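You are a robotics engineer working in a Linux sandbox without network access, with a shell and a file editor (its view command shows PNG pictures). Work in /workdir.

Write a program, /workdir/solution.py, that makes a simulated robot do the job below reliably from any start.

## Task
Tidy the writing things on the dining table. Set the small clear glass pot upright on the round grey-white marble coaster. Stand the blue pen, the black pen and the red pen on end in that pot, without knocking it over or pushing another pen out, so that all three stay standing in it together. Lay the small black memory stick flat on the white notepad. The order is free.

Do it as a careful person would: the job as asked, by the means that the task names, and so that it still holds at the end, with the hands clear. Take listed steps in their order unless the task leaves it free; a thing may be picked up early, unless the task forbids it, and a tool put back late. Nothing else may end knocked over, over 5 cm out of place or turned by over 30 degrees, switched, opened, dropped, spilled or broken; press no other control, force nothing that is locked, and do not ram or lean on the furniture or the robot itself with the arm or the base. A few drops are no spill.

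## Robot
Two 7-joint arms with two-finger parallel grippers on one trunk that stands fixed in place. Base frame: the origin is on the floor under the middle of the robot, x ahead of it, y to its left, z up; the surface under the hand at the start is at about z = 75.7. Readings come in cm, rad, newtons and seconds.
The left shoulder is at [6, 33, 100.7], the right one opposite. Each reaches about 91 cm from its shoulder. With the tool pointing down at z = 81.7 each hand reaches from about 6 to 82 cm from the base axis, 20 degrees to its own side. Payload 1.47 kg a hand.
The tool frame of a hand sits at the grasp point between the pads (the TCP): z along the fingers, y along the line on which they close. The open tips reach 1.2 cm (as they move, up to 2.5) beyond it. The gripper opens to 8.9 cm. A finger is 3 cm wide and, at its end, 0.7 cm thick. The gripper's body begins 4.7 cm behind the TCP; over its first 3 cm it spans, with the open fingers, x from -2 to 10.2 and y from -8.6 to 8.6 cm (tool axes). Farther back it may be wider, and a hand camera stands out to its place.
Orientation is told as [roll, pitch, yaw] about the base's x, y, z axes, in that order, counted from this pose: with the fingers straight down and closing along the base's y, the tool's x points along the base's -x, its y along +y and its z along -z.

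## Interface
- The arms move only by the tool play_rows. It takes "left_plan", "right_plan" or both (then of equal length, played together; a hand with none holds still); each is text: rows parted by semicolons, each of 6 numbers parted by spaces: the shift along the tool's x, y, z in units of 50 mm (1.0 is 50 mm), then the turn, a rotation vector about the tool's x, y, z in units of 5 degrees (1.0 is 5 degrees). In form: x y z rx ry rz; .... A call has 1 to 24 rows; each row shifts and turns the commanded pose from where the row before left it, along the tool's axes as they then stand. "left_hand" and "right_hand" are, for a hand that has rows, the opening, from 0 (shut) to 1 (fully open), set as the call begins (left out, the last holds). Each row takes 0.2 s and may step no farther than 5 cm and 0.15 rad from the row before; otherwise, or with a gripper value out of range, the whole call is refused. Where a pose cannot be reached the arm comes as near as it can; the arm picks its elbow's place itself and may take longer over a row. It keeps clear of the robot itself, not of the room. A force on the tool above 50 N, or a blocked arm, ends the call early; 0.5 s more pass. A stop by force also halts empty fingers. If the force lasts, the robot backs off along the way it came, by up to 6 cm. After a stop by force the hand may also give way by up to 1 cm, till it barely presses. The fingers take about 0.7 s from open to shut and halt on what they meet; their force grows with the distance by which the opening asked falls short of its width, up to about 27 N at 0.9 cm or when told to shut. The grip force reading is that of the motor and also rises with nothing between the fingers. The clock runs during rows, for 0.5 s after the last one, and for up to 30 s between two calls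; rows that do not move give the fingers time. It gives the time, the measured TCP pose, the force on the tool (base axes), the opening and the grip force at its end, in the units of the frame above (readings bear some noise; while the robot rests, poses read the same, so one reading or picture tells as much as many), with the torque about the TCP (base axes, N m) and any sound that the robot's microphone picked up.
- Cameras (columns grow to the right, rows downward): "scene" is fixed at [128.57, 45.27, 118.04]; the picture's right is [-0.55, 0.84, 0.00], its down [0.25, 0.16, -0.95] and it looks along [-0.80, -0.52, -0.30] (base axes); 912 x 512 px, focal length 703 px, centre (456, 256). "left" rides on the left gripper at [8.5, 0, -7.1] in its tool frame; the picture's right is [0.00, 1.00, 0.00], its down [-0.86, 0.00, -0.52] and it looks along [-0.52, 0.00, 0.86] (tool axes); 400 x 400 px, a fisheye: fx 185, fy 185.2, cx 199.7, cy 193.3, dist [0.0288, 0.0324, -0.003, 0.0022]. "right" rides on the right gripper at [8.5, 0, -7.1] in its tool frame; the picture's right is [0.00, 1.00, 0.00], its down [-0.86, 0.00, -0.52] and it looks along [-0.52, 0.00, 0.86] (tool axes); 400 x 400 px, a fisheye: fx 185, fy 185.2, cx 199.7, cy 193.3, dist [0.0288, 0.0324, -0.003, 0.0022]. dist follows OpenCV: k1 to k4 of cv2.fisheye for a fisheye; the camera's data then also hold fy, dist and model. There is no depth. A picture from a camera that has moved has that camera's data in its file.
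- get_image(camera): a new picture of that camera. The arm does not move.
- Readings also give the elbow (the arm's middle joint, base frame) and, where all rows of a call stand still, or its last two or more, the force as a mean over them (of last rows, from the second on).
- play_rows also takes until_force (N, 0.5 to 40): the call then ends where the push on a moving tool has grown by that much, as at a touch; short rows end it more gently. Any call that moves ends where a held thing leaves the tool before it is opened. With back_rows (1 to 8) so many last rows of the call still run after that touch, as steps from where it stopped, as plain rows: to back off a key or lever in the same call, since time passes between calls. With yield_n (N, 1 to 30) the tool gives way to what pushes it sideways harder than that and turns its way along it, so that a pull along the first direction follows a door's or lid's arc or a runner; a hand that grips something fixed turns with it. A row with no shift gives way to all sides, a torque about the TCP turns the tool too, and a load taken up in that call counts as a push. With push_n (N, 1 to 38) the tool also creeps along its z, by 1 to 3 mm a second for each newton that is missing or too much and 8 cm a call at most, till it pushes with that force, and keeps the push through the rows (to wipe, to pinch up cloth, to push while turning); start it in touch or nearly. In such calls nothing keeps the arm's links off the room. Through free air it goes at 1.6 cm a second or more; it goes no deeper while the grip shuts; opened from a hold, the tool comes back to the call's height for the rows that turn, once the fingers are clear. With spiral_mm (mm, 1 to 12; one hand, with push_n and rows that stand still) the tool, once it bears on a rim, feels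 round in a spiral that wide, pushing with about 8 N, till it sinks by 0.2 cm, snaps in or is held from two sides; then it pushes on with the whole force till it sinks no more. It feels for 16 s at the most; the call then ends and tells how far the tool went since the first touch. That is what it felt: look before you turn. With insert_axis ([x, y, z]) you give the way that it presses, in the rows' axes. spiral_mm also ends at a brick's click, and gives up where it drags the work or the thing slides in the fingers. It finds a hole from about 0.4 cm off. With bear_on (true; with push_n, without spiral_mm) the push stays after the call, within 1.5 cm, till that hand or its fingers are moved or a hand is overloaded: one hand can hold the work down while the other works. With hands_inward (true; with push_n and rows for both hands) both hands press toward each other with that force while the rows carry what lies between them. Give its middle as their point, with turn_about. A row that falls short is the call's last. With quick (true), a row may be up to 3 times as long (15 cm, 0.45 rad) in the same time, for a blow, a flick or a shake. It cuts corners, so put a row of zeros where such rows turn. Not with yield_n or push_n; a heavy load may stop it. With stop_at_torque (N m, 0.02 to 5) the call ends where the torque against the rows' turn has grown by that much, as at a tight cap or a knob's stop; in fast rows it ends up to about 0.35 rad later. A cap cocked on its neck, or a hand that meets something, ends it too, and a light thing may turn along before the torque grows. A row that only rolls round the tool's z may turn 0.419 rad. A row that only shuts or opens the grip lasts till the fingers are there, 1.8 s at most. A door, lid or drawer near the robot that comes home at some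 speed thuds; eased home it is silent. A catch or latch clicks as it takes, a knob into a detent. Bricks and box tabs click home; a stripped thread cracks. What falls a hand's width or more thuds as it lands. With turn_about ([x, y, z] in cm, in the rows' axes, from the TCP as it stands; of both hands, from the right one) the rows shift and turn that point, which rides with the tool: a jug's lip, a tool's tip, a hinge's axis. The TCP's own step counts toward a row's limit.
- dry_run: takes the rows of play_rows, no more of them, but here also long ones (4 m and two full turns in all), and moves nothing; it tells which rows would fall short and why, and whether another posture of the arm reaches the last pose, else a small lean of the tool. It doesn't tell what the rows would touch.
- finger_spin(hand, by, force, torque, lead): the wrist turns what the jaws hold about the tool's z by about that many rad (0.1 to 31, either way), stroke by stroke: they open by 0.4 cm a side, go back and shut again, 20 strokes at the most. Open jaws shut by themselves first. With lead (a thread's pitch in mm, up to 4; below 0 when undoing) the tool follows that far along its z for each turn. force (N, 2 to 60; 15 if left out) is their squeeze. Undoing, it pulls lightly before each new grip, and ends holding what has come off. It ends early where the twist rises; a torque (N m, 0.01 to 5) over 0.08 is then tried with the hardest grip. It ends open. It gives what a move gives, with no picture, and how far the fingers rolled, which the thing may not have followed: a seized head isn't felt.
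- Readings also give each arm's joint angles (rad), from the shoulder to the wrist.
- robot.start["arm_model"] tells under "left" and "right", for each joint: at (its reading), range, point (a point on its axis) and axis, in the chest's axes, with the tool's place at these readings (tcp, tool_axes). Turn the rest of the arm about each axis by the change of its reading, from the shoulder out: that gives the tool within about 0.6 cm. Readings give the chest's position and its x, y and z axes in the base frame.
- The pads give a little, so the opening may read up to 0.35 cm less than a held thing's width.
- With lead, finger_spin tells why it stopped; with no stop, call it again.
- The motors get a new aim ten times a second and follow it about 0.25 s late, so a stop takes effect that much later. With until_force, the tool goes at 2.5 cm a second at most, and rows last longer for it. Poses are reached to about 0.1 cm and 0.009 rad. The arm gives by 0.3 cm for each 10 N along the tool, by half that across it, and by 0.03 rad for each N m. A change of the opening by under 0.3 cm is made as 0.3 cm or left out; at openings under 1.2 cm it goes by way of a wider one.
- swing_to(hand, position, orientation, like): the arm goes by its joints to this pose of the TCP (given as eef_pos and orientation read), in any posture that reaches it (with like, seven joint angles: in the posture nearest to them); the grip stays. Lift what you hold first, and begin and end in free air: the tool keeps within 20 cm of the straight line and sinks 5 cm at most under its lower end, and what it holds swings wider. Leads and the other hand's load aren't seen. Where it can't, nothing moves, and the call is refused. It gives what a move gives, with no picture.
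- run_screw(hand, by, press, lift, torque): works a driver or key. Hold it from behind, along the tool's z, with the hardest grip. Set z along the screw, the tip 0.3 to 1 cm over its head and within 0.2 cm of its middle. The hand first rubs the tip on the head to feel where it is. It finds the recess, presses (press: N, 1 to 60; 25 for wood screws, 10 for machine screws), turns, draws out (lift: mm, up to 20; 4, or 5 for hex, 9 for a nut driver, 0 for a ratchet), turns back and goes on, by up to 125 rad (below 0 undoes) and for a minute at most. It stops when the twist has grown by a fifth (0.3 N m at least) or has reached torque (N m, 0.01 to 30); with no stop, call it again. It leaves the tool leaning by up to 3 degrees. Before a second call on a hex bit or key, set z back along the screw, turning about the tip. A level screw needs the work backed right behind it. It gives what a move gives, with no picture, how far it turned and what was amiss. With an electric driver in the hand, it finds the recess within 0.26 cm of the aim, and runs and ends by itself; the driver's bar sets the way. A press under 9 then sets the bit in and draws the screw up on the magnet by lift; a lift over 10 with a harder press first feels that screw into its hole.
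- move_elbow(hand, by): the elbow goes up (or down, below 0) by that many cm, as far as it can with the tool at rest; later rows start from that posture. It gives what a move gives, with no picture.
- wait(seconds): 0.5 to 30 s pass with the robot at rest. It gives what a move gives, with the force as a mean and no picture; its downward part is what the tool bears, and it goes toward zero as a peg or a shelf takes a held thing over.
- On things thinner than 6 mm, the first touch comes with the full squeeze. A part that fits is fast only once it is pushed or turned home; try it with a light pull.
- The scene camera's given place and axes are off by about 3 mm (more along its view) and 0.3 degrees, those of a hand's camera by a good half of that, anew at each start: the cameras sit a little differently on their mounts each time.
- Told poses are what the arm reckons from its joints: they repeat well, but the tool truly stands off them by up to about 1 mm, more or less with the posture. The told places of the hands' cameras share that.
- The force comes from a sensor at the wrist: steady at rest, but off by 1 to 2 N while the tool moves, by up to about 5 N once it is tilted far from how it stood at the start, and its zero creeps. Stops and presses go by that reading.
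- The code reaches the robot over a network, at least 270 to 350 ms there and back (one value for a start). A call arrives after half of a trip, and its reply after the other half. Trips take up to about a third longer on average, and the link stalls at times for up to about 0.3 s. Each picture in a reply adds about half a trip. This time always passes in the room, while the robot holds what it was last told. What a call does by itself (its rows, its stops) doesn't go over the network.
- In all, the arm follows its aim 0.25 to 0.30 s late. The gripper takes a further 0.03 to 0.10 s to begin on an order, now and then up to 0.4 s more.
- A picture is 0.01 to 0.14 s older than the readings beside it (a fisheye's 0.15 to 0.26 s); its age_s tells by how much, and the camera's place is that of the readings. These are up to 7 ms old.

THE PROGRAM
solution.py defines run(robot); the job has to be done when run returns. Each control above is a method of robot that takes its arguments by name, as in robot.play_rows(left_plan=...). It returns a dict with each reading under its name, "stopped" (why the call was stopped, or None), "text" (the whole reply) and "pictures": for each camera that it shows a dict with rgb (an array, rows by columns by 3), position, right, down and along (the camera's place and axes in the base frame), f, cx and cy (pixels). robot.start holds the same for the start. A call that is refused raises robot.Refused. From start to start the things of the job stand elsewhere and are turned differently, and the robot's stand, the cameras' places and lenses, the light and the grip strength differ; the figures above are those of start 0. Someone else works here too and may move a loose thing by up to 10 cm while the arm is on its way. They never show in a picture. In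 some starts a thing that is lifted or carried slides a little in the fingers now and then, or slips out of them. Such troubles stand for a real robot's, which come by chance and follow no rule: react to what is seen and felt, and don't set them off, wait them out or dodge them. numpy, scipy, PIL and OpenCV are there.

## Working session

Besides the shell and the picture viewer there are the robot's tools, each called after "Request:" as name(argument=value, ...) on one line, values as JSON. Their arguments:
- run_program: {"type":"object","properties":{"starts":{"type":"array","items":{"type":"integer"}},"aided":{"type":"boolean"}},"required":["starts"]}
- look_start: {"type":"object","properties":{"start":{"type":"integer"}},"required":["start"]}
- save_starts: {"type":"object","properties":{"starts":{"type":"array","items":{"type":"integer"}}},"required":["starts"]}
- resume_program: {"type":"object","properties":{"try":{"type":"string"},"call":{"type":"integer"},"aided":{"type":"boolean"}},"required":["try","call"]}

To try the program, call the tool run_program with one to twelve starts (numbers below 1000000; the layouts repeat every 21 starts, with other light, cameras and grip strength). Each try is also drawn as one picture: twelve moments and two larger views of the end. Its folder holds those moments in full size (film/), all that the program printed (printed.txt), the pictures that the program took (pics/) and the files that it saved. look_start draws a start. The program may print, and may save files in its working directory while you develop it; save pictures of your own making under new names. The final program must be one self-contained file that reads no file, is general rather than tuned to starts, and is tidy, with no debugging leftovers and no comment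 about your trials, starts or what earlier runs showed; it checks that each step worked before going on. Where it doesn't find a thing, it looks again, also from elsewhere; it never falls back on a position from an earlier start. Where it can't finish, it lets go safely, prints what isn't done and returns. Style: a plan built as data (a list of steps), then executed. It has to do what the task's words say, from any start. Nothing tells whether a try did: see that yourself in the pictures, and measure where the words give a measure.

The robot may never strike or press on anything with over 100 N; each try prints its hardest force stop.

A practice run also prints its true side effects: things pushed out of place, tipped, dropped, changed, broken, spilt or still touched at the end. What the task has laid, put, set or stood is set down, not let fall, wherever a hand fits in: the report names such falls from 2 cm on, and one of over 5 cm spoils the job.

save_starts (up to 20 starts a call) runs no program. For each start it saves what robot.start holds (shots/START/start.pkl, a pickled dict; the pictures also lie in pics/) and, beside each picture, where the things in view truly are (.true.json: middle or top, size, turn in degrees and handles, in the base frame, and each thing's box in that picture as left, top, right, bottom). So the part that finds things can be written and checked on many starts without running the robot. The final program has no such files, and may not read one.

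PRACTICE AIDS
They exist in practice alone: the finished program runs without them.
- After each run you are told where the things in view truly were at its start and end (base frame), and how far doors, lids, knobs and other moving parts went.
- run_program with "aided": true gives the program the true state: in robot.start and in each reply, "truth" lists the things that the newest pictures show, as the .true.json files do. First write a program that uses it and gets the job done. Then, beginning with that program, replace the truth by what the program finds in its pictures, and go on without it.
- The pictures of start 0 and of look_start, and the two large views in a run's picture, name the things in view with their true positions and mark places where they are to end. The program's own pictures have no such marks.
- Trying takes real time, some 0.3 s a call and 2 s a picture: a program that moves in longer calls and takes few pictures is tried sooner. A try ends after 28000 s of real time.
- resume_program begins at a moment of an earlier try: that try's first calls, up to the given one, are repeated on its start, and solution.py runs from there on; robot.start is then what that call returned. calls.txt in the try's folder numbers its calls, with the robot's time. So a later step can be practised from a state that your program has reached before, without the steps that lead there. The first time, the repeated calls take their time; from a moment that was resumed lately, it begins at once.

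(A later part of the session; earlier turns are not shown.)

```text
  #137 t253.2 r slide<feel<insert<stand:red [58.06, 14.76, 89.21] w1.07 F[0.0, -0.3, -0.1]
        * ('yoghurt pot', 0) [60.0, 13.7, 80.3] 168.0 0 [76.9, 83.7] 
        * ('pen', 0) [60.8, 12.9, 82.7] -177.0 61 [77.2, 88.2]  in tool [ 5.22 -1.84  4.77]
        * ('pen', 1) [61.2, 14.0, 82.7] -177.0 61 [77.2, 88.2]  in tool [ 5.08 -0.74  5.14]
        * ('pen', 2) [59.5, 14.7, 84.6] 179.0 80 [78.6, 90.7]  in tool [ 3.86 -0.05  2.9 ]
  #138 t256.0 r slide<feel<insert<stand:red [57.82, 14.81, 87.83] w1.07 F[0.1, -0.3, 0.3] STOP stopped in row 10 (right hand): the force on the tool changed by as much as was asked; the commanded pose now 
        * ('pen', 1) [61.3, 14.2, 82.9] -170.0 66 [77.2, 88.6]  in tool [ 3.48 -0.59  4.93]
        * ('pen', 2) [59.3, 14.8, 83.3] 179.0 80 [77.3, 89.3]  in tool [3.77 0.   2.91]
  #139 t257.2 r grip<let_go<stand:red [57.82, 14.8, 87.81] w2.41 F[-0.2, -0.3, -0.5]
        * ('pen', 2) [60.2, 15.3, 82.8] -155.0 68 [77.1, 88.5]  in tool [3.92 0.52 3.92]
  #140 t259.9 r slide<stand:red [55.02, 14.85, 98.29] w2.41 F[0.1, -0.4, -0.3]
  #141 t264.4 r swing<travel<begin<look_down_on<inspect:pot [59.23, 6.78, 90.11] w2.41 F[0.1, -0.4, -0.3] q [0.34, 0.67, 0.35, 1.37, -0.04, 1.01, -0.95] dq 0.29
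  #142 pic54 right look<look_down_on<inspect:pot
   potted blue pen end [-1.98 -0.97  0.  ] lean 30 heading 7 60 [77.1, 88.1]
   potted black pen end [-1.01  0.09 -0.02] lean 23 heading 10 67 [77.1, 88.6]
   potted red pen end [-2.12  0.52 -0.03] lean 25 heading 25 68 [77.1, 88.5]
  #143 t267.7 r swing<travel<begin<look_down_on<inspect:stick [67.02, -20.17, 90.02] w2.41 F[0.4, -0.4, -0.4] q [-0.1, 0.58, 0.31, 1.49, 0.04, 1.06, -1.43] dq 0.16
  #144 pic55 right look<look_down_on<inspect:stick
  #145 t273.9 r swing<travel<begin<park [53.11, -32.44, 102.17] w2.41 F[0.1, -0.4, -0.2] q [-0.26, 0.12, -0.06, 1.84, 0.68, 1.5, 0.85] dq 0.20
  #146 t275.1 r swing<travel<begin<park [52.01, -32.9, 103.7] w2.41 F[0.0, -0.2, -0.3] q [-0.28, 0.08, -0.08, 1.88, 0.73, 1.54, 1.05] dq 0.07
All done.
cpu 8.615699807

start 11: the program ran to its end; ended at 219 s after 128 calls; force stops 0; side effects: none; picture: runs/009_start11/film.png
truly, at the start (base frame, cm): yoghurt pot middle [53.3, 33.1, 79.1], turned 121.0 degrees; marble coaster middle [60.7, 6.6, 76.3], turned -88.0 degrees; pen middle [45.2, -30.2, 76.2], turned 177.0 degrees; pen middle [45.2, 22.5, 76.2], turned 99.0 degrees; pen middle [30.6, 19.8, 76.2], turned -115.0 degrees; memory stick middle [73.4, 5.1, 76.2], turned -94.0 degrees; notepad middle [66.2, -23.1, 76.1], turned -117.0 degrees
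truly, at the end (base frame, cm): yoghurt pot middle [60.7, 6.6, 80.3], turned 121.0 degrees; marble coaster middle [60.7, 6.6, 76.3], turned -88.0 degrees; pen middle [45.2, -30.2, 76.2], turned 177.0 degrees; pen middle [61.7, 6.7, 82.5], turned 179.0 degrees; pen middle [75.2, 0.6, 76.2], turned 165.0 degrees; memory stick middle [66.2, -23.1, 77.0], turned -94.0 degrees; notepad middle [66.3, -23.1, 76.1], turned -117.0 degrees; comb middle [80.9, 28.9, 76.0], turned -22.0 degrees; lip balm middle [88.0, -18.2, 77.2], turned -94.0 degrees
[-0.3, 0.1, -0.1] q [-1.31, -0.94, 1.6, 2.27, -0.36, -0.31, -1.83] dq 1.86
        * ('pen', 2) [63.8, 5.2, 96.2] 178.0 85 [90.2, 102.2]  in tool [3.9  0.01 3.34]
  #122 pic46 left look<both_views<insert<stand:red
  #123 pic47 right look<both_views<insert<stand:red
   held red pen expected [9.88 0.   4.  ] [-0.98 -0.   -0.18] true [9.69 0.02 4.88] [-0.97 -0.   -0.26]
  #124 t211.8 l slide<insert<stand:red [61.98, 5.21, 100.99] w1.08 F[-0.1, 0.1, 0.0]
  #125 pic48 left look<both_views<stand:red
  #126 pic49 right look<both_views<stand:red
no clear way to bring the red pen to the pot
no clear way to put the red pen back
  #127 t217.6 l slide<feel<recover [62.0, 5.25, 94.47] w1.08 F[-0.5, 0.3, 1.0] STOP stopped in row 15 (left hand): the force on the tool changed by as much as was asked; the commanded pose now l
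        * ('pen', 2) [63.9, 5.2, 89.7] 178.0 85 [83.7, 95.7]  in tool [ 3.84 -0.05  3.41]
  #128 t218.8 l grip<let_go<recover [62.0, 5.24, 94.47] w3.0 F[-0.1, 0.1, 0.2] SOUND ['heard: thud']
        * ('pen', 2) [75.2, 0.6, 76.2] 165.0 90 [75.7, 76.8] 
no clear way to park the left arm
no clear way to park the left arm
no clear way to park the left arm
no clear way to park the left arm
no clear way to park the left arm
no clear way to park the left arm
no clear way to park the left arm
no clear way to park the left arm
no clear way to park the left arm
no clear way to park the left arm
no clear way to park the left arm
no clear way to park the left arm
no clear way to park the left arm
no clear way to park the left arm
no clear way to park the left arm
no clear way to park the left arm
no clear way to park the left arm
no clear way to park the left arm
no clear way to park the left arm
no clear way to park the left arm
no clear way to park the left arm
no clear way to park the left arm
no clear way to park the left arm
no clear way to park the left arm
no clear way to park the left arm
no clear way to park the left arm
no clear way to park the left arm
no clear way to park the left arm
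no clear way to park the left arm
no clear way to park the left arm
no clear way to park the left arm
no clear way to park the left arm
no clear way to park the left arm
no clear way to park the left arm
no clear way to park the left arm
no clear way to park the left arm
no clear way to park the left arm
no clear way to park the left arm
no clear way to park the left arm
Not done: the red pen is not in the pot.
Not done: the blue pen is not in the pot.
cpu 32.398110302

start 12: the program ran to its end; ended at 254 s after 131 calls; force stops 0; side effects: none; picture: runs/009_start12/film.png
truly, at the start (base frame, cm): yoghurt pot middle [58.4, 20.3, 79.1], turned -160.0 degrees; marble coaster middle [45.9, 11.9, 76.3], turned 2.0 degrees; pen middle [44.6, -6.3, 76.2], turned 55.0 degrees; pen middle [34.2, 21.6, 76.2], turned 97.0 degrees; pen middle [32.9, 7.8, 76.2], turned 90.0 degrees; memory stick middle [74.4, 10.2, 76.2], turned -95.0 degrees; notepad middle [61.3, -18.1, 76.1], turned -65.0 degrees
truly, at the end (base frame, cm): yoghurt pot middle [46.0, 11.8, 80.3], turned -160.0 degrees; marble coaster middle [45.9, 11.9, 76.3], turned 2.0 degrees; pen middle [46.9, 13.1, 82.8], turned 180.0 degrees; pen middle [46.8, 10.7, 82.8], turned 180.0 degrees; pen middle [47.1, 11.8, 82.5], turned -180.0 degrees; memory stick middle [61.3, -18.0, 77.0], turned -95.0 degrees; notepad middle [61.3, -18.1, 76.1], turned -65.0 degrees; comb middle [82.4, 33.9, 76.0], turned -23.0 degrees; fruit bowl middle [69.6, 65.5, 94.0], turned -60.0 degrees
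13.7, 96.1] -164.0 80 [90.1, 102.1]  in tool [ 4.1  -0.1   2.95]
  #117 pic45 left look<both_views<insert<stand:blue
  #118 pic46 right look<both_views<insert<stand:blue
blue pen left (15, 10.0, np.float64(0.34848941428275393), np.float64(0.0))
  #119 t224.6 l slide<feel<insert<stand:blue [45.9, 13.14, 95.9] w1.07 F[-0.2, 0.3, -0.5]
        * ('pen', 0) [47.2, 13.4, 91.1] -165.0 80 [85.1, 97.1]  in tool [ 4.06 -0.09  2.88]
  #120 pic47 left look<both_views<insert<stand:blue
  #121 pic48 right look<both_views<insert<stand:blue
blue pen left (15, 10.0, np.float64(0.34848941428275393), np.float64(0.0))
  #122 t229.7 l slide<feel<insert<stand:blue [44.99, 13.1, 89.55] w1.07 F[-0.3, -0.1, -0.2]
        * ('pen', 0) [46.3, 13.4, 84.7] -165.0 80 [78.7, 90.7]  in tool [ 4.1  -0.05  2.91]
  #123 t232.5 l slide<feel<insert<stand:blue [44.76, 12.93, 88.09] w1.07 F[0.0, -0.2, -0.2] STOP stopped in row 10 (left hand): the force on the tool changed by as much as was asked; the commanded pose now l
        * ('pen', 0) [46.1, 13.2, 83.3] -165.0 80 [77.3, 89.3]  in tool [ 4.04 -0.08  2.92]
        * ('pen', 1) [46.8, 10.7, 82.8] 179.0 64 [77.2, 88.4]  in tool [ 4.49 -2.68  3.12]
        * ('pen', 2) [47.0, 11.8, 82.5] 180.0 57 [77.2, 87.8]  in tool [ 4.62 -1.66  3.67]
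  #124 t233.8 l grip<let_go<stand:blue [44.76, 12.94, 88.09] w2.39 F[-0.3, 0.0, -0.4]
        * ('pen', 0) [46.9, 13.1, 82.8] 180.0 67 [77.1, 88.5]  in tool [ 4.25 -0.39  3.79]
  #125 t236.4 l slide<stand:blue [42.06, 12.26, 98.58] w2.39 F[0.3, 0.1, -0.5]
  #126 t241.2 l swing<travel<begin<look_down_on<inspect:pot [42.52, 17.79, 90.0] w2.39 F[-0.4, -0.6, -0.1] q [1.05, -0.34, -0.71, 2.57, -0.14, 0.68, -0.58] dq 0.64
  #127 pic49 left look<look_down_on<inspect:pot
   potted blue pen end [-1.44  1.3  -0.12] lean 23 heading 0 67 [77.1, 88.5]
   potted black pen end [-1.83 -1.1   0.01] lean 26 heading 0 64 [77.2, 88.5]
   potted red pen end [-2.17  0.    0.07] lean 33 heading 0 57 [77.2, 87.8]
  #128 t246.4 l swing<travel<begin<park<begin [46.57, 34.46, 100.88] w2.39 F[-0.2, -0.2, -0.4] q [0.59, 0.06, -0.87, 1.89, 0.4, 1.61, 0.7] dq 0.82
  #129 t249.7 r swing<travel<begin<look_down_on<inspect:stick [55.36, -14.65, 89.98] w2.39 F[-0.1, -0.4, -0.2] q [0.89, 0.2, -0.5, 2.06, -0.1, 0.78, 1.0] dq 0.43
  #130 pic50 right look<look_down_on<inspect:stick
  #131 t253.6 r swing<travel<begin<park [52.08, -33.01, 103.73] w2.39 F[-0.7, 0.3, 0.4] q [0.33, 0.11, -0.73, 1.87, 0.78, 1.58, 1.01] dq 0.69
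All done.
cpu 7.936546455

start 13: the program ran to its end; ended at 242 s after 131 calls; force stops 0; side effects: none; picture: runs/009_start13/film.png
truly, at the start (base frame, cm): yoghurt pot middle [54.8, 24.3, 79.1], turned -149.0 degrees; marble coaster middle [59.6, -0.9, 76.3], turned 82.0 degrees; pen middle [52.6, -23.6, 76.2], turned 88.0 degrees; pen middle [43.4, 18.1, 76.2], turned 168.0 degrees; pen middle [33.2, 7.8, 76.2], turned 26.0 degrees; memory stick middle [73.3, 0.2, 76.2], turned -95.0 degrees; notepad middle [69.4, -30.9, 76.1], turned -108.0 degrees
truly, at the end (base frame, cm): yoghurt pot middle [60.7, -0.5, 80.3], turned -158.0 degrees; marble coaster middle [59.6, -0.9, 76.3], turned 82.0 degrees; pen middle [62.1, -0.1, 82.9], turned -178.0 degrees; pen middle [61.7, -1.4, 82.6], turned 180.0 degrees; pen middle [61.0, 1.0, 82.8], turned -158.0 degrees; memory stick middle [69.4, -30.9, 77.0], turned -95.0 degrees; notepad middle [69.5, -30.9, 76.1], turned -108.0 degrees; fruit bowl middle [68.5, 55.4, 94.0], turned -60.0 degrees; comb middle [81.4, 23.8, 76.0], turned -23.0 degrees; lip balm middle [87.2, -23.5, 77.2], turned -95.0 degrees
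c46 right look<both_views<insert<stand:red
  #119 pic47 left look<both_views<insert<stand:red
red pen right (0, 10.0, np.float64(0.3615080758795739), np.float64(0.0))
  #120 t217.3 r slide<feel<insert<stand:red [60.07, 0.63, 95.73] w1.09 F[0.4, -0.1, 0.7]
        * ('pen', 2) [61.5, 0.6, 91.0] -179.0 80 [85.0, 97.0]  in tool [ 3.94 -0.03  2.98]
  #121 pic48 right look<both_views<insert<stand:red
  #122 pic49 left look<both_views<insert<stand:red
red pen right (0, 10.0, np.float64(0.3615080758795739), np.float64(0.0))
  #123 t222.3 r slide<feel<insert<stand:red [58.98, 0.58, 89.46] w1.09 F[0.4, -0.1, 0.8]
        * ('yoghurt pot', 0) [60.9, -0.7, 80.3] -159.0 0 [76.9, 83.7] 
        * ('pen', 0) [62.0, -0.4, 82.6] 176.0 59 [77.2, 88.1]  in tool [ 5.39 -0.97  5.21]
        * ('pen', 1) [61.8, -1.7, 82.6] 176.0 63 [77.1, 88.2]  in tool [ 5.46 -2.27  5.03]
        * ('pen', 2) [60.4, 0.6, 84.7] 179.0 80 [78.7, 90.7]  in tool [3.98 0.02 2.98]
  #124 t225.2 r slide<feel<insert<stand:red [58.63, 0.6, 88.01] w1.09 F[0.8, -0.3, 1.0] STOP stopped in row 10 (right hand): the force on the tool changed by as much as was asked; the commanded pose now 
        * ('pen', 0) [62.1, -0.1, 82.9] -179.0 65 [77.2, 88.6]  in tool [ 3.59 -0.69  5.03]
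        * ('pen', 1) [61.7, -1.4, 82.6] 180.0 63 [77.1, 88.1]  in tool [ 4.01 -1.99  4.76]
        * ('pen', 2) [60.1, 0.6, 83.3] 180.0 80 [77.3, 89.3]  in tool [3.91 0.   3.01]
  #125 t226.4 r grip<let_go<stand:red [58.63, 0.6, 88.0] w2.42 F[0.3, -0.2, 0.8]
        * ('pen', 2) [61.0, 1.0, 82.8] -158.0 67 [77.1, 88.5]  in tool [4.06 0.41 4.02]
  #126 t229.1 r slide<stand:red [55.83, 0.55, 98.49] w2.42 F[0.5, -0.2, 0.6]
  #127 t234.1 r swing<travel<begin<look_down_on<inspect:pot [56.28, -6.75, 90.04] w2.42 F[-0.2, -0.6, -0.8] q [0.73, 0.29, -0.3, 1.94, 0.3, 0.78, -0.81] dq 0.28
  #128 pic50 right look<look_down_on<inspect:pot
   potted blue pen end [-1.04  0.31  0.02] lean 24 heading 2 66 [77.2, 88.6]
   potted black pen end [-2.05 -0.9   0.03] lean 31 heading 0 63 [77.1, 88.1]
   potted red pen end [-1.87  0.62 -0.12] lean 23 heading 22 67 [77.1, 88.5]
  #129 t237.2 r swing<travel<begin<look_down_on<inspect:stick [63.43, -34.35, 90.13] w2.42 F[-0.3, -0.2, -0.2] q [0.41, 0.34, -0.52, 1.9, 0.39, 0.81, -0.84] dq 0.49
  #130 pic51 right look<look_down_on<inspect:stick
  #131 t242.2 r swing<travel<begin<park [51.95, -33.03, 100.76] w2.42 F[-0.7, -0.6, -1.2] q [0.43, 0.01, -0.67, 1.96, 0.52, 1.34, 1.16] dq 0.63
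All done.
cpu 7.710045898

start 14: the program ran to its end; ended at 261 s after 135 calls; force stops 0; side effects: none; picture: runs/009_start14/film.png
truly, at the start (base frame, cm): yoghurt pot middle [60.4, 25.5, 79.1], turned -126.0 degrees; marble coaster middle [46.3, 15.8, 76.3], turned -174.0 degrees; pen middle [64.3, -26.6, 76.2], turned 37.0 degrees; pen middle [42.3, 33.5, 76.2], turned 21.0 degrees; pen middle [33.3, 7.3, 76.2], turned 45.0 degrees; memory stick middle [74.3, 7.3, 76.2], turned -92.0 degrees; notepad middle [72.7, -13.5, 76.1], turned -92.0 degrees
truly, at the end (base frame, cm): yoghurt pot middle [46.6, 15.9, 80.3], turned -131.0 degrees; marble coaster middle [46.3, 15.8, 76.3], turned -174.0 degrees; pen middle [48.0, 15.2, 83.0], turned -137.0 degrees; pen middle [46.8, 17.1, 82.6], turned -145.0 degrees; pen middle [47.6, 16.2, 82.5], turned -144.0 degrees; memory stick middle [72.8, -13.3, 77.0], turned -92.0 degrees; notepad middle [72.7, -13.5, 76.1], turned -92.0 degrees; fruit bowl middle [66.5, 62.3, 94.0], turned -57.0 degrees; comb middle [81.1, 31.4, 76.0], turned -20.0 degrees
) [51.8, 14.2, 95.8] -176.0 78 [89.8, 101.8]  in tool [ 4.01 -0.16  3.03]
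  #121 t228.4 r swing<travel<begin<stand:blue [48.72, 15.38, 101.09] w1.08 F[0.4, -0.2, 0.1] q [1.35, 0.21, -0.49, 2.0, -2.21, 0.36, -0.68] dq 0.50
        * ('pen', 0) [50.0, 16.0, 96.3] -153.0 80 [90.3, 102.3]  in tool [ 4.03 -0.11  2.96]
  #122 pic48 right look<both_views<insert<stand:blue
  #123 pic49 left look<both_views<insert<stand:blue
blue pen right (30, 10.0, np.float64(0.31824898099695065), np.float64(0.0))
  #124 t232.6 r slide<feel<insert<stand:blue [47.6, 14.84, 95.73] w1.08 F[0.5, -0.4, 0.2]
        * ('pen', 0) [48.9, 15.4, 90.9] -153.0 80 [84.9, 96.9]  in tool [ 4.06 -0.19  2.97]
  #125 pic50 right look<both_views<insert<stand:blue
  #126 pic51 left look<both_views<insert<stand:blue
blue pen right (30, 10.0, np.float64(0.3182489809960114), np.float64(0.0))
  #127 t237.7 r slide<feel<insert<stand:blue [46.73, 14.33, 89.61] w1.08 F[0.7, -0.3, 0.3]
        * ('pen', 0) [48.1, 14.9, 84.8] -150.0 80 [78.8, 90.8]  in tool [ 4.02 -0.18  3.03]
  #128 t240.6 r slide<feel<insert<stand:blue [46.45, 14.18, 88.04] w1.08 F[0.7, -0.2, 0.8] STOP stopped in row 10 (right hand): the force on the tool changed by as much as was asked; the commanded pose now 
        * ('pen', 0) [47.8, 14.7, 83.3] -150.0 80 [77.3, 89.3]  in tool [ 3.97 -0.21  2.96]
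  #129 t242.0 r grip<let_go<stand:blue [46.45, 14.18, 88.03] w2.4 F[0.6, -0.4, 0.2]
        * ('pen', 0) [48.0, 15.2, 83.0] -137.0 69 [77.2, 88.8]  in tool [4.09 0.12 3.46]
        * ('pen', 1) [46.8, 17.1, 82.6] -145.0 86 [77.1, 88.2]  in tool [4.49 2.37 3.52]
  #130 t244.7 r slide<stand:blue [43.97, 12.7, 98.52] w2.4 F[0.4, -0.6, 0.1]
  #131 t250.4 r swing<travel<begin<look_down_on<inspect:pot [42.88, 9.97, 90.04] w2.4 F[0.2, -0.5, 0.2] q [1.1, 0.26, -0.26, 1.98, 0.17, 0.71, -0.31] dq 0.24
  #132 pic52 right look<look_down_on<inspect:pot
   potted blue pen end [-0.17 -2.17 -0.  ] lean 21 heading 43 69 [77.2, 88.8]
   potted black pen end [-2.2  -0.48 -0.03] lean 29 heading 35 86 [77.1, 88.2]
   potted red pen end [-1.64 -1.62  0.07] lean 33 heading 36 57 [77.1, 87.9]
  #133 t254.9 r swing<travel<begin<look_down_on<inspect:stick [66.68, -16.83, 89.93] w2.4 F[0.4, -0.5, 0.2] q [0.62, 0.49, -0.45, 1.68, 0.36, 0.83, -0.5] dq 0.42
  #134 pic53 right look<look_down_on<inspect:stick
  #135 t260.8 r swing<travel<begin<park [52.11, -33.09, 103.69] w2.4 F[0.2, -0.3, 0.2] q [0.35, 0.11, -0.74, 1.87, 0.78, 1.58, 1.01] dq 0.71
All done.
cpu 8.146136674

start 18: the program ran to its end; ended at 287 s after 162 calls; force stops 0; side effects: none; picture: runs/009_start18/film.png
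truly, at the start (base frame, cm): yoghurt pot middle [63.6, 26.5, 79.1], turned -8.0 degrees; marble coaster middle [42.5, -15.9, 76.3], turned -109.0 degrees; pen middle [62.5, -37.5, 76.2], turned 148.0 degrees; pen middle [44.2, 21.8, 76.2], turned -46.0 degrees; pen middle [37.4, -1.7, 76.2], turned -42.0 degrees; memory stick middle [74.4, -5.1, 76.2], turned -93.0 degrees; notepad middle [72.2, -25.9, 76.1], turned -93.0 degrees; fruit bowl middle [68.1, 50.0, 94.0], turned -58.0 degrees
truly, at the end (base frame, cm): yoghurt pot middle [42.8, -16.1, 80.3], turned -1.0 degrees; marble coaster middle [42.5, -15.9, 76.3], turned -109.0 degrees; pen middle [44.0, -15.5, 82.8], turned 153.0 degrees; pen middle [43.1, -17.6, 82.8], turned 156.0 degrees; pen middle [43.7, -16.6, 82.5], turned 155.0 degrees; memory stick middle [72.3, -26.0, 77.0], turned -93.0 degrees; notepad middle [72.2, -25.9, 76.1], turned -93.0 degrees; fruit bowl middle [68.1, 50.0, 94.0], turned -58.0 degrees
0 80 [90.0, 102.0]  in tool [ 4.09 -0.05  1.97]
  #148 pic57 left look<both_views<insert<stand:black
  #149 pic58 right look<both_views<insert<stand:black
black pen left (-30, 10.0, np.float64(0.36150807588035705), np.float64(0.0))
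  #150 t257.7 l slide<feel<insert<stand:black [42.32, -17.39, 95.44] w1.09 F[0.2, 0.1, -2.1]
        * ('pen', 1) [43.4, -18.0, 91.1] 150.0 80 [85.1, 97.1]  in tool [4.07 0.   1.96]
  #151 pic59 left look<both_views<insert<stand:black
  #152 pic60 right look<both_views<insert<stand:black
black pen left (-30, 10.0, np.float64(0.3615080758795739), np.float64(0.0))
  #153 t262.9 l slide<feel<insert<stand:black [41.4, -16.79, 89.07] w1.09 F[0.2, 0.3, -2.2]
        * ('yoghurt pot', 0) [42.8, -16.1, 80.3] -1.0 0 [76.9, 83.7]  in tool [8.5  1.29 2.34]
        * ('pen', 1) [42.4, -17.4, 84.7] 149.0 80 [78.7, 90.7]  in tool [ 4.11 -0.03  1.9 ]
        * ('pen', 2) [43.7, -16.6, 82.5] 156.0 58 [77.1, 87.9]  in tool [6.15 1.31 2.98]
  #154 t265.7 l slide<feel<insert<stand:black [41.13, -16.76, 87.65] w1.09 F[0.5, 0.2, -1.8] STOP stopped in row 10 (left hand): the force on the tool changed by as much as was asked; the commanded pose now l
        * ('pen', 1) [42.2, -17.4, 83.3] 149.0 80 [77.3, 89.3]  in tool [ 4.08 -0.02  1.96]
  #155 t266.9 l grip<let_go<stand:black [41.13, -16.76, 87.64] w2.42 F[0.2, 0.2, -2.1]
        * ('pen', 1) [43.1, -17.6, 82.8] 156.0 64 [77.2, 88.5]  in tool [4.41 0.26 2.91]
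  #156 t269.5 l slide<stand:black [38.62, -15.27, 97.62] w2.42 F[0.2, 0.5, -2.2]
  #157 t275.2 l swing<travel<begin<look_down_on<inspect:pot [39.11, -10.01, 89.98] w2.42 F[-0.1, 0.0, -0.4] q [0.04, 0.3, 0.91, 2.07, -0.32, 0.71, 0.08] dq 0.84
  #158 pic61 left look<look_down_on<inspect:pot
   potted blue pen end [-1.23  1.84  0.05] lean 27 heading -27 63 [77.1, 88.4]
   potted black pen end [-2.1  -0.43  0.01] lean 26 heading -24 64 [77.2, 88.5]
   potted red pen end [-2.06  0.88  0.07] lean 33 heading -25 57 [77.1, 87.9]
  #159 t281.5 l swing<travel<begin<park<begin [43.87, 33.03, 103.47] w2.42 F[-0.9, -0.2, -1.2] q [-0.64, -0.17, 0.19, 2.15, 0.73, 1.58, 0.96] dq 0.25
  #160 t283.9 r swing<travel<begin<look_down_on<inspect:stick [66.32, -22.52, 89.99] w2.42 F[0.5, -0.2, -0.2] q [0.76, 0.52, -0.66, 1.71, 0.22, 0.86, 0.59] dq 0.58
  #161 pic62 right look<look_down_on<inspect:stick
  #162 t286.9 r swing<travel<begin<park [46.55, -34.52, 100.79] w2.42 F[0.1, 1.3, -1.0] q [0.47, 0.05, -0.74, 1.89, 0.39, 1.6, 0.7] dq 0.71
All done.
cpu 9.818286353
```

```bash
cd /workdir && ls && wc -l parts/*.py dev/*.py && cat parts/1_head.py
```

```text
col.py
cv.py
dev
mock.py
mockall.sh
mont.py
mont2.py
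parts
pics
por.py
runs
shots
showlog.py
solution.py
start0
v
   97 parts/1_head.py
  294 parts/3_motion.py
  559 parts/4_job.py
   43 dev/aided_eyes.py
   39 dev/base.py
   25 dev/e1.py
   73 dev/e2.py
   11 dev/e3.py
   30 dev/e4.py
   32 dev/kin.py
   71 dev/lib1.py
   47 dev/logger.py
 1321 total
"""Tidy the writing things: stick on the notepad, pot on the coaster, three pens in the pot.

Lengths are in cm and in the base frame, headings and tilts in degrees, joint angles in radians.
The file has four parts: what the things are, how they are seen, how the arms move, and the job.
"""
import math
from dataclasses import dataclass, replace

import cv2
import numpy as np
from scipy.spatial.transform import Rotation

TABLE = 75.7
UP = np.array([0.0, 0.0, 1.0])
PENS = ("blue pen", "black pen", "red pen")

PEN_LENGTH, PEN_RADIUS, PEN_CONE = 12.0, 0.55, 1.7
POT_RADIUS, POT_INSIDE, POT_HEIGHT, POT_FLOOR = 2.9, 2.4, 6.8, 0.5
COASTER_RADIUS, COASTER_HEIGHT = 5.8, 1.2
STICK_LENGTH, STICK_WIDTH, STICK_HEIGHT, STICK_PLUG = 5.5, 2.0, 1.0, 1.2
PAD_LENGTH, PAD_WIDTH, PAD_HEIGHT = 21.0, 15.0, 0.8

# Upright prisms that cover each thing: half length, half width, rounding all round, height.
SHAPES = {
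    "stick": [(STICK_LENGTH / 2, STICK_WIDTH / 2, 0.0, STICK_HEIGHT)],
    "notepad": [(PAD_LENGTH / 2, PAD_WIDTH / 2, 0.0, PAD_HEIGHT)],
    "coaster": [(0.0, 0.0, COASTER_RADIUS, COASTER_HEIGHT)],
    "pot": [(0.0, 0.0, POT_RADIUS, POT_HEIGHT)],
    "bowl": [(0.0, 0.0, 14.5, 12.0), (0.0, 0.0, 13.0, 38.0)],  # the bowl and its tall hook
    **{pen: [(PEN_LENGTH / 2 - PEN_RADIUS, 0.0, PEN_RADIUS, 2 * PEN_RADIUS)] for pen in PENS},
}


class Trouble(Exception):
    """A step did not go as planned and has to be begun anew."""


def bearing(heading):
    """The level unit vector (or vectors) of a heading."""
    angle = np.radians(heading)
    return np.stack([np.cos(angle), np.sin(angle), np.zeros_like(angle)], -1)


def heading_of(vector):
    return math.degrees(math.atan2(vector[1], vector[0]))


def wrapped(angle, period=360.0):
    return (angle + period / 2) % period - period / 2


def level_distance(a, b):
    return np.linalg.norm(np.asarray(a)[..., :2] - np.asarray(b)[..., :2], axis=-1)


@dataclass
class Place:
    """Where a thing rests: the middle of its underside, and the heading and slope of its long side."""
    foot: np.ndarray
    heading: float = 0.0
    slope: float = 0.0

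    def point(self, ahead=0.0, left=0.0, up=0.0):
        level = ahead * bearing(self.heading) + left * bearing(self.heading + 90)
        return self.foot + level + (up + ahead * self.slope) * UP

    def local(self, point):
        offset = point - self.foot
        return offset @ bearing(self.heading), offset @ bearing(self.heading + 90)


@dataclass
class Rod:
    """A pen that does not lie on the table: its lower end and the direction to its other end."""
    end: np.ndarray
    axis: np.ndarray
    tip_down: bool = True

    def moved(self, shift, turn=np.eye(3)):
        return replace(self, end=turn @ self.end + shift, axis=turn @ self.axis)

    def spheres(self, count=23):
        along = np.linspace(PEN_RADIUS, PEN_LENGTH - PEN_RADIUS, count)[:, None]
        return np.column_stack([self.end + along * self.axis, np.full(count, PEN_RADIUS)])


def outside(name, place, points):
    """How far points lie outside a thing's outline, seen from above; below 0 inside it."""
    half_length, half_width, rounding, _ = SHAPES[name][0]
    beyond = np.abs(np.stack(place.local(points), -1)) - (half_length, half_width)
    return np.linalg.norm(np.maximum(beyond, 0), axis=-1) + np.minimum(beyond.max(-1), 0) - rounding


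def finger_reach(width):
    """How far the fingertips stand out beyond the TCP at this opening."""
    return float(np.interp(width, [0.0, 1.1, 2.2, 3.6, 5.3, 7.1, 8.9], [2.4, 2.47, 2.48, 2.39, 2.19, 1.79, 1.19]))
```

```bash
cd /workdir && cat parts/3_motion.py
```

```text
# ---------------------------------------------------------------- moving

FULL_OPENING = 8.9
FINGER_HALF_WIDTH = 1.5
NO_SPHERES = np.zeros((0, 4))
TOOL_DOWN = np.diag([-1.0, 1.0, -1.0])
PLATE_SPHERES, FINGER_SPHERES = 8, 24  # how many of the hand's spheres cover its fingertips and its fingers
POSTURE_SEEDS = np.array([[0.4, 0.4, 0.0, 1.9, roll, 0.8, spin] for roll in (-1.8, 0, 1.8) for spin in (-1.8, 1.8)])


def tool_frame(heading, tilt):
    """Tool axes with the camera's side toward a heading and the fingers tilted that way from straight down."""
    ahead, angle = bearing(float(heading)), math.radians(tilt)
    x = math.cos(angle) * ahead + math.sin(angle) * UP
    z = math.sin(angle) * ahead - math.cos(angle) * UP
    return np.column_stack([x, np.cross(z, x), z])


def hand_spheres(width):
    """Spheres (x, y, z, radius in tool axes) that cover the hand; the thin finger plates come first."""
    tip, half, sides = finger_reach(width), width / 2, (-1, 1)
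    plates = [(x, s * (half + 0.35), tip - 0.35, 0.35) for x in (-1.15, -0.4, 0.4, 1.15) for s in sides]
    shanks = [(x, s * (half + 0.7), tip - z, 0.75) for x in (-0.8, 0.8) for z in (1.7, 2.9, 4.1) for s in sides]
    links = [(0, s * y, tip - z, 1.8) for y, z in ((half + 2, 5.2), (4.1 + 0.35 * width, 7.6)) for s in sides]
    body = [(0.8, y, z, 3.3) for y in (-2.6, 0, 2.6) for z in (-7.2, -10.5)] + [(-4.2, 0, -10, 3.0)]
    wrist = [(0, 0, z, 5.5) for z in (-14, -18, -22, -26)]
    camera = [(9, 0, -7.8, 2.7), (6, 0, -10.3, 1.7)]
    return np.array(plates + shanks + links + body + wrist + camera)


def placed(spheres, position, frame):
    """Spheres given in tool axes, at one or many tool poses."""
    centres = np.asarray(position)[..., None, :] + spheres[:, :3] @ np.swapaxes(frame, -1, -2)
    return np.concatenate([centres, np.broadcast_to(spheres[:, 3:], centres.shape[:-1] + (1,))], -1)


def sphere_gaps(spheres, others):
    """For each sphere, the distance to the nearest of the other spheres."""
    a, b = spheres[..., :3], others[:, :3]
    squares = (a * a).sum(-1)[..., None] - 2 * a @ b.T + (b * b).sum(-1)
    return (np.sqrt(np.maximum(squares, 0)) - others[:, 3]).min(-1) - spheres[..., 3]


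class Obstacles:
    """What a hand has to keep off: things on the table as prisms, anything else as spheres."""

    def __init__(self, places, spheres):
        self.prisms = [(place, shape) for name, place in places.items() for shape in SHAPES[name]]
        self.spheres = spheres

    def gaps(self, spheres):
        """For each sphere, the distance to the nearest obstacle (the table itself apart)."""
        gaps = sphere_gaps(spheres, self.spheres)
        for place, (half_length, half_width, rounding, height) in self.prisms:
            ahead, left = place.local(spheres[..., :3])
            ahead, left = np.abs(ahead) - half_length, np.abs(left) - half_width
            aside = np.hypot(np.maximum(ahead, 0), np.maximum(left, 0)) - rounding
            above = spheres[..., 2] - place.foot[2] - height
            gaps = np.minimum(gaps, np.hypot(np.maximum(aside, 0), np.maximum(above, 0)) - spheres[..., 3])
        return gaps


class Chain:
    """The kinematics of one arm, for many postures at once."""

    def __init__(self, model, chest):
        self.rest = np.array(model["at"])
        self.low, self.high = np.array(model["range"]).T
        self.points = np.array(model["point"]) + chest
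        self.axes = np.array(model["axis"]) / np.linalg.norm(model["axis"], axis=1, keepdims=True)
        self.cross = np.array([np.cross(np.eye(3), axis) for axis in self.axes])
        self.tcp = np.array(model["tcp"]) + chest
        self.frame = Rotation.from_matrix(np.array(model["tool_axes"]).T).as_matrix()

    def forward(self, joints):
        """TCP, tool axes, and a point and the axis of each joint."""
        angles = (np.atleast_2d(joints) - self.rest)[..., None, None]
        turns = np.eye(3) + np.sin(angles) * self.cross + (1 - np.cos(angles)) * (self.cross @ self.cross)
        turn, shift = np.broadcast_to(np.eye(3), (len(turns), 3, 3)), np.zeros((len(turns), 3))
        points, axes = [], []
        for joint in range(7):
            points.append(turn @ self.points[joint] + shift)
            axes.append(turn @ self.axes[joint])
            turn = turn @ turns[:, joint]
            shift = points[-1] - turn @ self.points[joint]
        return turn @ self.tcp + shift, turn @ self.frame, np.stack(points, 1), np.stack(axes, 1)

    def solve(self, positions, frames, seeds, rounds):
        """Postures near the seeds that reach the poses with the elbow up, and which of them do."""
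        joints = np.array(seeds, float)
        for left in range(rounds, 0, -1):
            tcp, frame, points, axes = self.forward(joints)
            turn = Rotation.from_matrix(frames @ frame.transpose(0, 2, 1)).as_rotvec()
            error = np.concatenate([(positions - tcp) / 30, turn], 1)
            effect = np.concatenate([np.cross(axes, tcp[:, None] - points) / 30, axes], 2)
            wish = np.zeros_like(joints)
            if left > 6:
                wish = 0.5 * (np.clip(joints, self.low + 0.3, self.high - 0.3) - joints)
                wish[:, 2] -= 0.2 * joints[:, 2]
            missing = error - np.einsum("nj,njk->nk", wish, effect)
            damped = effect.transpose(0, 2, 1) @ effect + 5e-4 * np.eye(6)
            step = wish + (effect @ np.linalg.solve(damped, missing[..., None]))[..., 0]
            step /= np.maximum(np.abs(step).max(1, keepdims=True) / 0.4, 1)
            joints = np.clip(joints + step, self.low + 0.1, self.high - 0.1)
        return joints, np.linalg.norm(error, axis=1) < 0.004

    def spheres(self, joints, hand):
        """Spheres that cover the hand, the wrist joint and the forearm."""
        tcp, frame, points, _ = self.forward(joints)
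        share = np.linspace(0, 1, 6)[:, None]
        forearm = points[:, 5, None] + share * (points[:, 3] - points[:, 5])[:, None]
        forearm = np.concatenate([forearm, np.full(forearm.shape[:2] + (1,), 7.0)], -1)
        return np.concatenate([placed(hand, tcp, frame), forearm], 1)

    def strain(self, joints):
        """A cost for postures near a joint's end, with a straight wrist, or a stretched, folded or swung-out elbow."""
        room = np.minimum(joints - self.low, self.high - joints).min(1)
        swivel, elbow, wrist = np.abs(joints[:, 2]), joints[:, 3], joints[:, 5]
        shortfalls = [0.35 - room, 0.4 - wrist, 0.55 - elbow, elbow - 2.6, 0.3 * (swivel - 0.3)]
        return 3 * np.maximum(shortfalls, 0).sum(0)


@dataclass
class Way:
    """One way to do something: fixed tool axes and the points that the TCP passes in straight lines."""
    frame: np.ndarray
    points: list
    cost: float = 0.0
    width: float = FULL_OPENING
    detail: object = None
    arm: object = None
    joints: np.ndarray = None


class Arm:
    """One arm with its hand and camera."""

    def __init__(self, rig, side):
        self.rig, self.side = rig, side
        self.outward = 1 if side == "left" else -1
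        self.chain = Chain(rig.reading["arm_model"][side], np.array(rig.reading["chest position"]))
        self.load = NO_SPHERES  # spheres over what it holds, in tool axes

    def read(self, name):
        return np.array(self.rig.reading[f"{self.side}_{name}"], float)

    @property
    def position(self):
        return self.read("eef_pos")

    @property
    def frame(self):
        return Rotation.from_euler("xyz", self.read("orientation")).as_matrix() @ TOOL_DOWN

    @property
    def joints(self):
        return self.read("joint angles")

    @property
    def width(self):
        return float(self.read("gripper_width"))

    def spheres(self, joints=None):
        return self.chain.spheres(self.joints if joints is None else joints, hand_spheres(self.width))[0]

    def view(self, picture):
        fingers = self.spheres()[:FINGER_SPHERES]
        return View(picture, np.vstack([fingers, self.rig.other(self).spheres()]))

    def look(self):
        return self.view(self.rig.robot.get_image(camera=self.side)["pictures"][self.side])

    def follow(self, points, frames, opening=None, **options):
        """Step the tool through a series of poses; tell whether it got to the last one."""
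        if opening is not None:
            options[f"{self.side}_hand"] = min(opening / FULL_OPENING, 1.0)
        points, frames = np.vstack([self.position, points]), np.concatenate([self.frame[None], frames])
        shifts = np.einsum("ni,nij->nj", np.diff(points, axis=0), frames[:-1])
        turns = Rotation.from_matrix(frames[:-1].transpose(0, 2, 1) @ frames[1:]).as_rotvec(degrees=True)
        rows = [" ".join(f"{value:.4f}" for value in row) for row in np.hstack([shifts, turns]) / 5]
        for first in range(0, len(rows), 24):
            options[f"{self.side}_plan"] = "; ".join(rows[first:first + 24])
            if self.rig.call("play_rows", **options)["stopped"]:
                return False
        return np.linalg.norm(self.position - points[-1]) < 0.6

    def slide(self, *points, frame=None, step=2.5, **options):
        """Move the TCP in straight lines through the points, turning the tool evenly to a frame."""
        corners, start = [self.position, *points], self.frame
        turn = np.zeros(3) if frame is None else Rotation.from_matrix(start.T @ frame).as_rotvec()
        least = max(np.linalg.norm(turn) / 0.1, 1)
        path = np.vstack([np.linspace(a, b, 1 + math.ceil(max(np.linalg.norm(b - a) / step, least)))[1:]
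                          for a, b in zip(corners, points)])
        turns = Rotation.from_rotvec(np.linspace(0, turn, len(path) + 1)[1:]).as_matrix()
        return self.follow(path, start @ turns, **options)

    def feel(self, point, frame=None, force=2.5, step=0.5, **options):
        """Move slowly toward a point and stop at a touch; tell whether it got there untouched."""
        return self.slide(point, frame=frame, step=step, until_force=force, **options)

    def rise(self, height):
        if height > 0.3:
            self.slide(self.position + height * UP)

    def grip(self, opening):
        self.follow(self.position[None], self.frame[None], opening)

    def swing(self, joints):
        """Move the tool along the arc that it describes when the joints turn evenly to a posture."""
        postures = np.linspace(self.joints, joints, 61)
        points, frames, _, _ = self.chain.forward(postures)
        turns = Rotation.from_matrix(frames[:-1].transpose(0, 2, 1) @ frames[1:]).magnitude()
        efforts = [np.linalg.norm(np.diff(points, axis=0), axis=1) / 4.0, turns / 0.125,
                   np.abs(np.diff(postures, axis=0)).max(1) / 0.2]
        rows = np.concatenate([[0], np.cumsum(np.max(efforts, 0))])
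        shares = np.interp(np.linspace(0, rows[-1], 2 + int(rows[-1]))[1:], rows, np.linspace(0, 1, 61))
        points, frames, _, _ = self.chain.forward(postures[0] + shares[:, None] * (joints - postures[0]))
        if not self.follow(points, frames):
            if self.rig.reading["stopped"] or np.linalg.norm(self.position - points[-1]) > 2.5:
                raise Trouble(f"the {self.side} arm was stopped on its way")

    def clearance(self, joints, width, obstacles):
        """For each posture, the least gap between the arm with its load and the obstacles or the table."""
        spheres = self.chain.spheres(joints, np.vstack([hand_spheres(width), self.load]))
        return np.minimum(obstacles.gaps(spheres), spheres[..., 2] - spheres[..., 3] - TABLE).min(1)

    def route(self, goal, obstacles):
        """Postures that lead clear of the obstacles to the goal, raising the arm where needed; or None."""
        start = self.joints
        margin = min(3.0, 0.8 * self.clearance([start, goal], self.width, obstacles).min())
        routes = [[goal]]
        for angle in (0.15, 0.3, 0.5):
            lift = np.array([0, -angle, 0, 0, 0, 0, 0])
            routes += [[(start + goal) / 2 + lift, goal], [start + lift, goal], [goal + lift, goal],
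                       [start + lift, goal + lift, goal]]
        for route in routes:
            legs = [np.linspace(a, b, 3 + int(np.abs(b - a).max() / 0.05)) for a, b in zip([start] + route, route)]
            if self.clearance(np.vstack(legs), self.width, obstacles).min() >= min(margin, 3.0) - 0.05:
                return route
        return None

    def rate(self, ways, obstacles, from_here=False):
        """The ways that this arm can follow clear of the obstacles, each with its first posture and full cost."""
        if not ways:
            return []
        seeds = self.joints[None] if from_here else np.vstack([POSTURE_SEEDS, self.joints])
        owner = np.repeat(np.arange(len(ways)), len(seeds))
        frames, points = np.array([way.frame for way in ways]), np.array([way.points for way in ways])
        first, good = self.chain.solve(points[owner, 0], frames[owner], np.tile(seeds, (len(ways), 1)),
                                       6 if from_here else 36)
        good &= from_here | (first[:, 5] > 0.15)  # with the wrist bent one way only, no arc straightens it
        owner, first = owner[good], first[good]
        joints, strain = first, self.chain.strain(first)
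        for leg in range(1, points.shape[1]):
            count = math.ceil(np.linalg.norm(points[:, leg] - points[:, leg - 1], axis=1).max() / 5 + 0.01)
            for share in np.arange(1, count + 1) / count:
                if not len(owner):
                    return []
                aims = (1 - share) * points[owner, leg - 1] + share * points[owner, leg]
                after, good = self.chain.solve(aims, frames[owner], joints, 6)
                good &= np.abs(after - joints).max(1) < 0.6
                strain = np.maximum(strain, self.chain.strain(after))
                forearm = self.chain.spheres(after, NO_SPHERES)
                good &= np.minimum(obstacles.gaps(forearm), forearm[..., 2] - forearm[..., 3] - TABLE).min(1) > 0.5
                owner, first, joints, strain = owner[good], first[good], after[good], strain[good]
        costs = strain + 0.08 * np.abs(first - self.joints).sum(1)
        best = {index: row for row in np.argsort(-costs) for index in [owner[row]]}
        return [replace(ways[index], cost=ways[index].cost + costs[row], arm=self, joints=first[row])
                for index, row in best.items()]


class Rig:
    """The robot: its latest readings and its two arms."""

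    def __init__(self, robot):
        self.robot, self.reading = robot, robot.start
        self.arms = [Arm(self, "left"), Arm(self, "right")]

    def call(self, control, **arguments):
        try:
            self.reading = getattr(self.robot, control)(**arguments)
        except self.robot.Refused as refusal:
            raise Trouble(f"the robot refused {control}: {refusal}") from refusal
        return self.reading

    def other(self, arm):
        return self.arms[arm is self.arms[0]]

    def spheres_to_avoid(self, arm, joints=None):
        """An arm, as it stands or in the given posture, both arms' columns and the mast between them."""
        columns = [(*each.chain.points[0, :2], z, 6.5) for each in self.arms for z in range(74, 102, 5)]
        mast = [(0, 0, z, 4.0) for z in range(74, 140, 5)]
        return np.vstack([arm.spheres(joints)[FINGER_SPHERES - 8:] + [0, 0, 0, 3], columns, mast])
```

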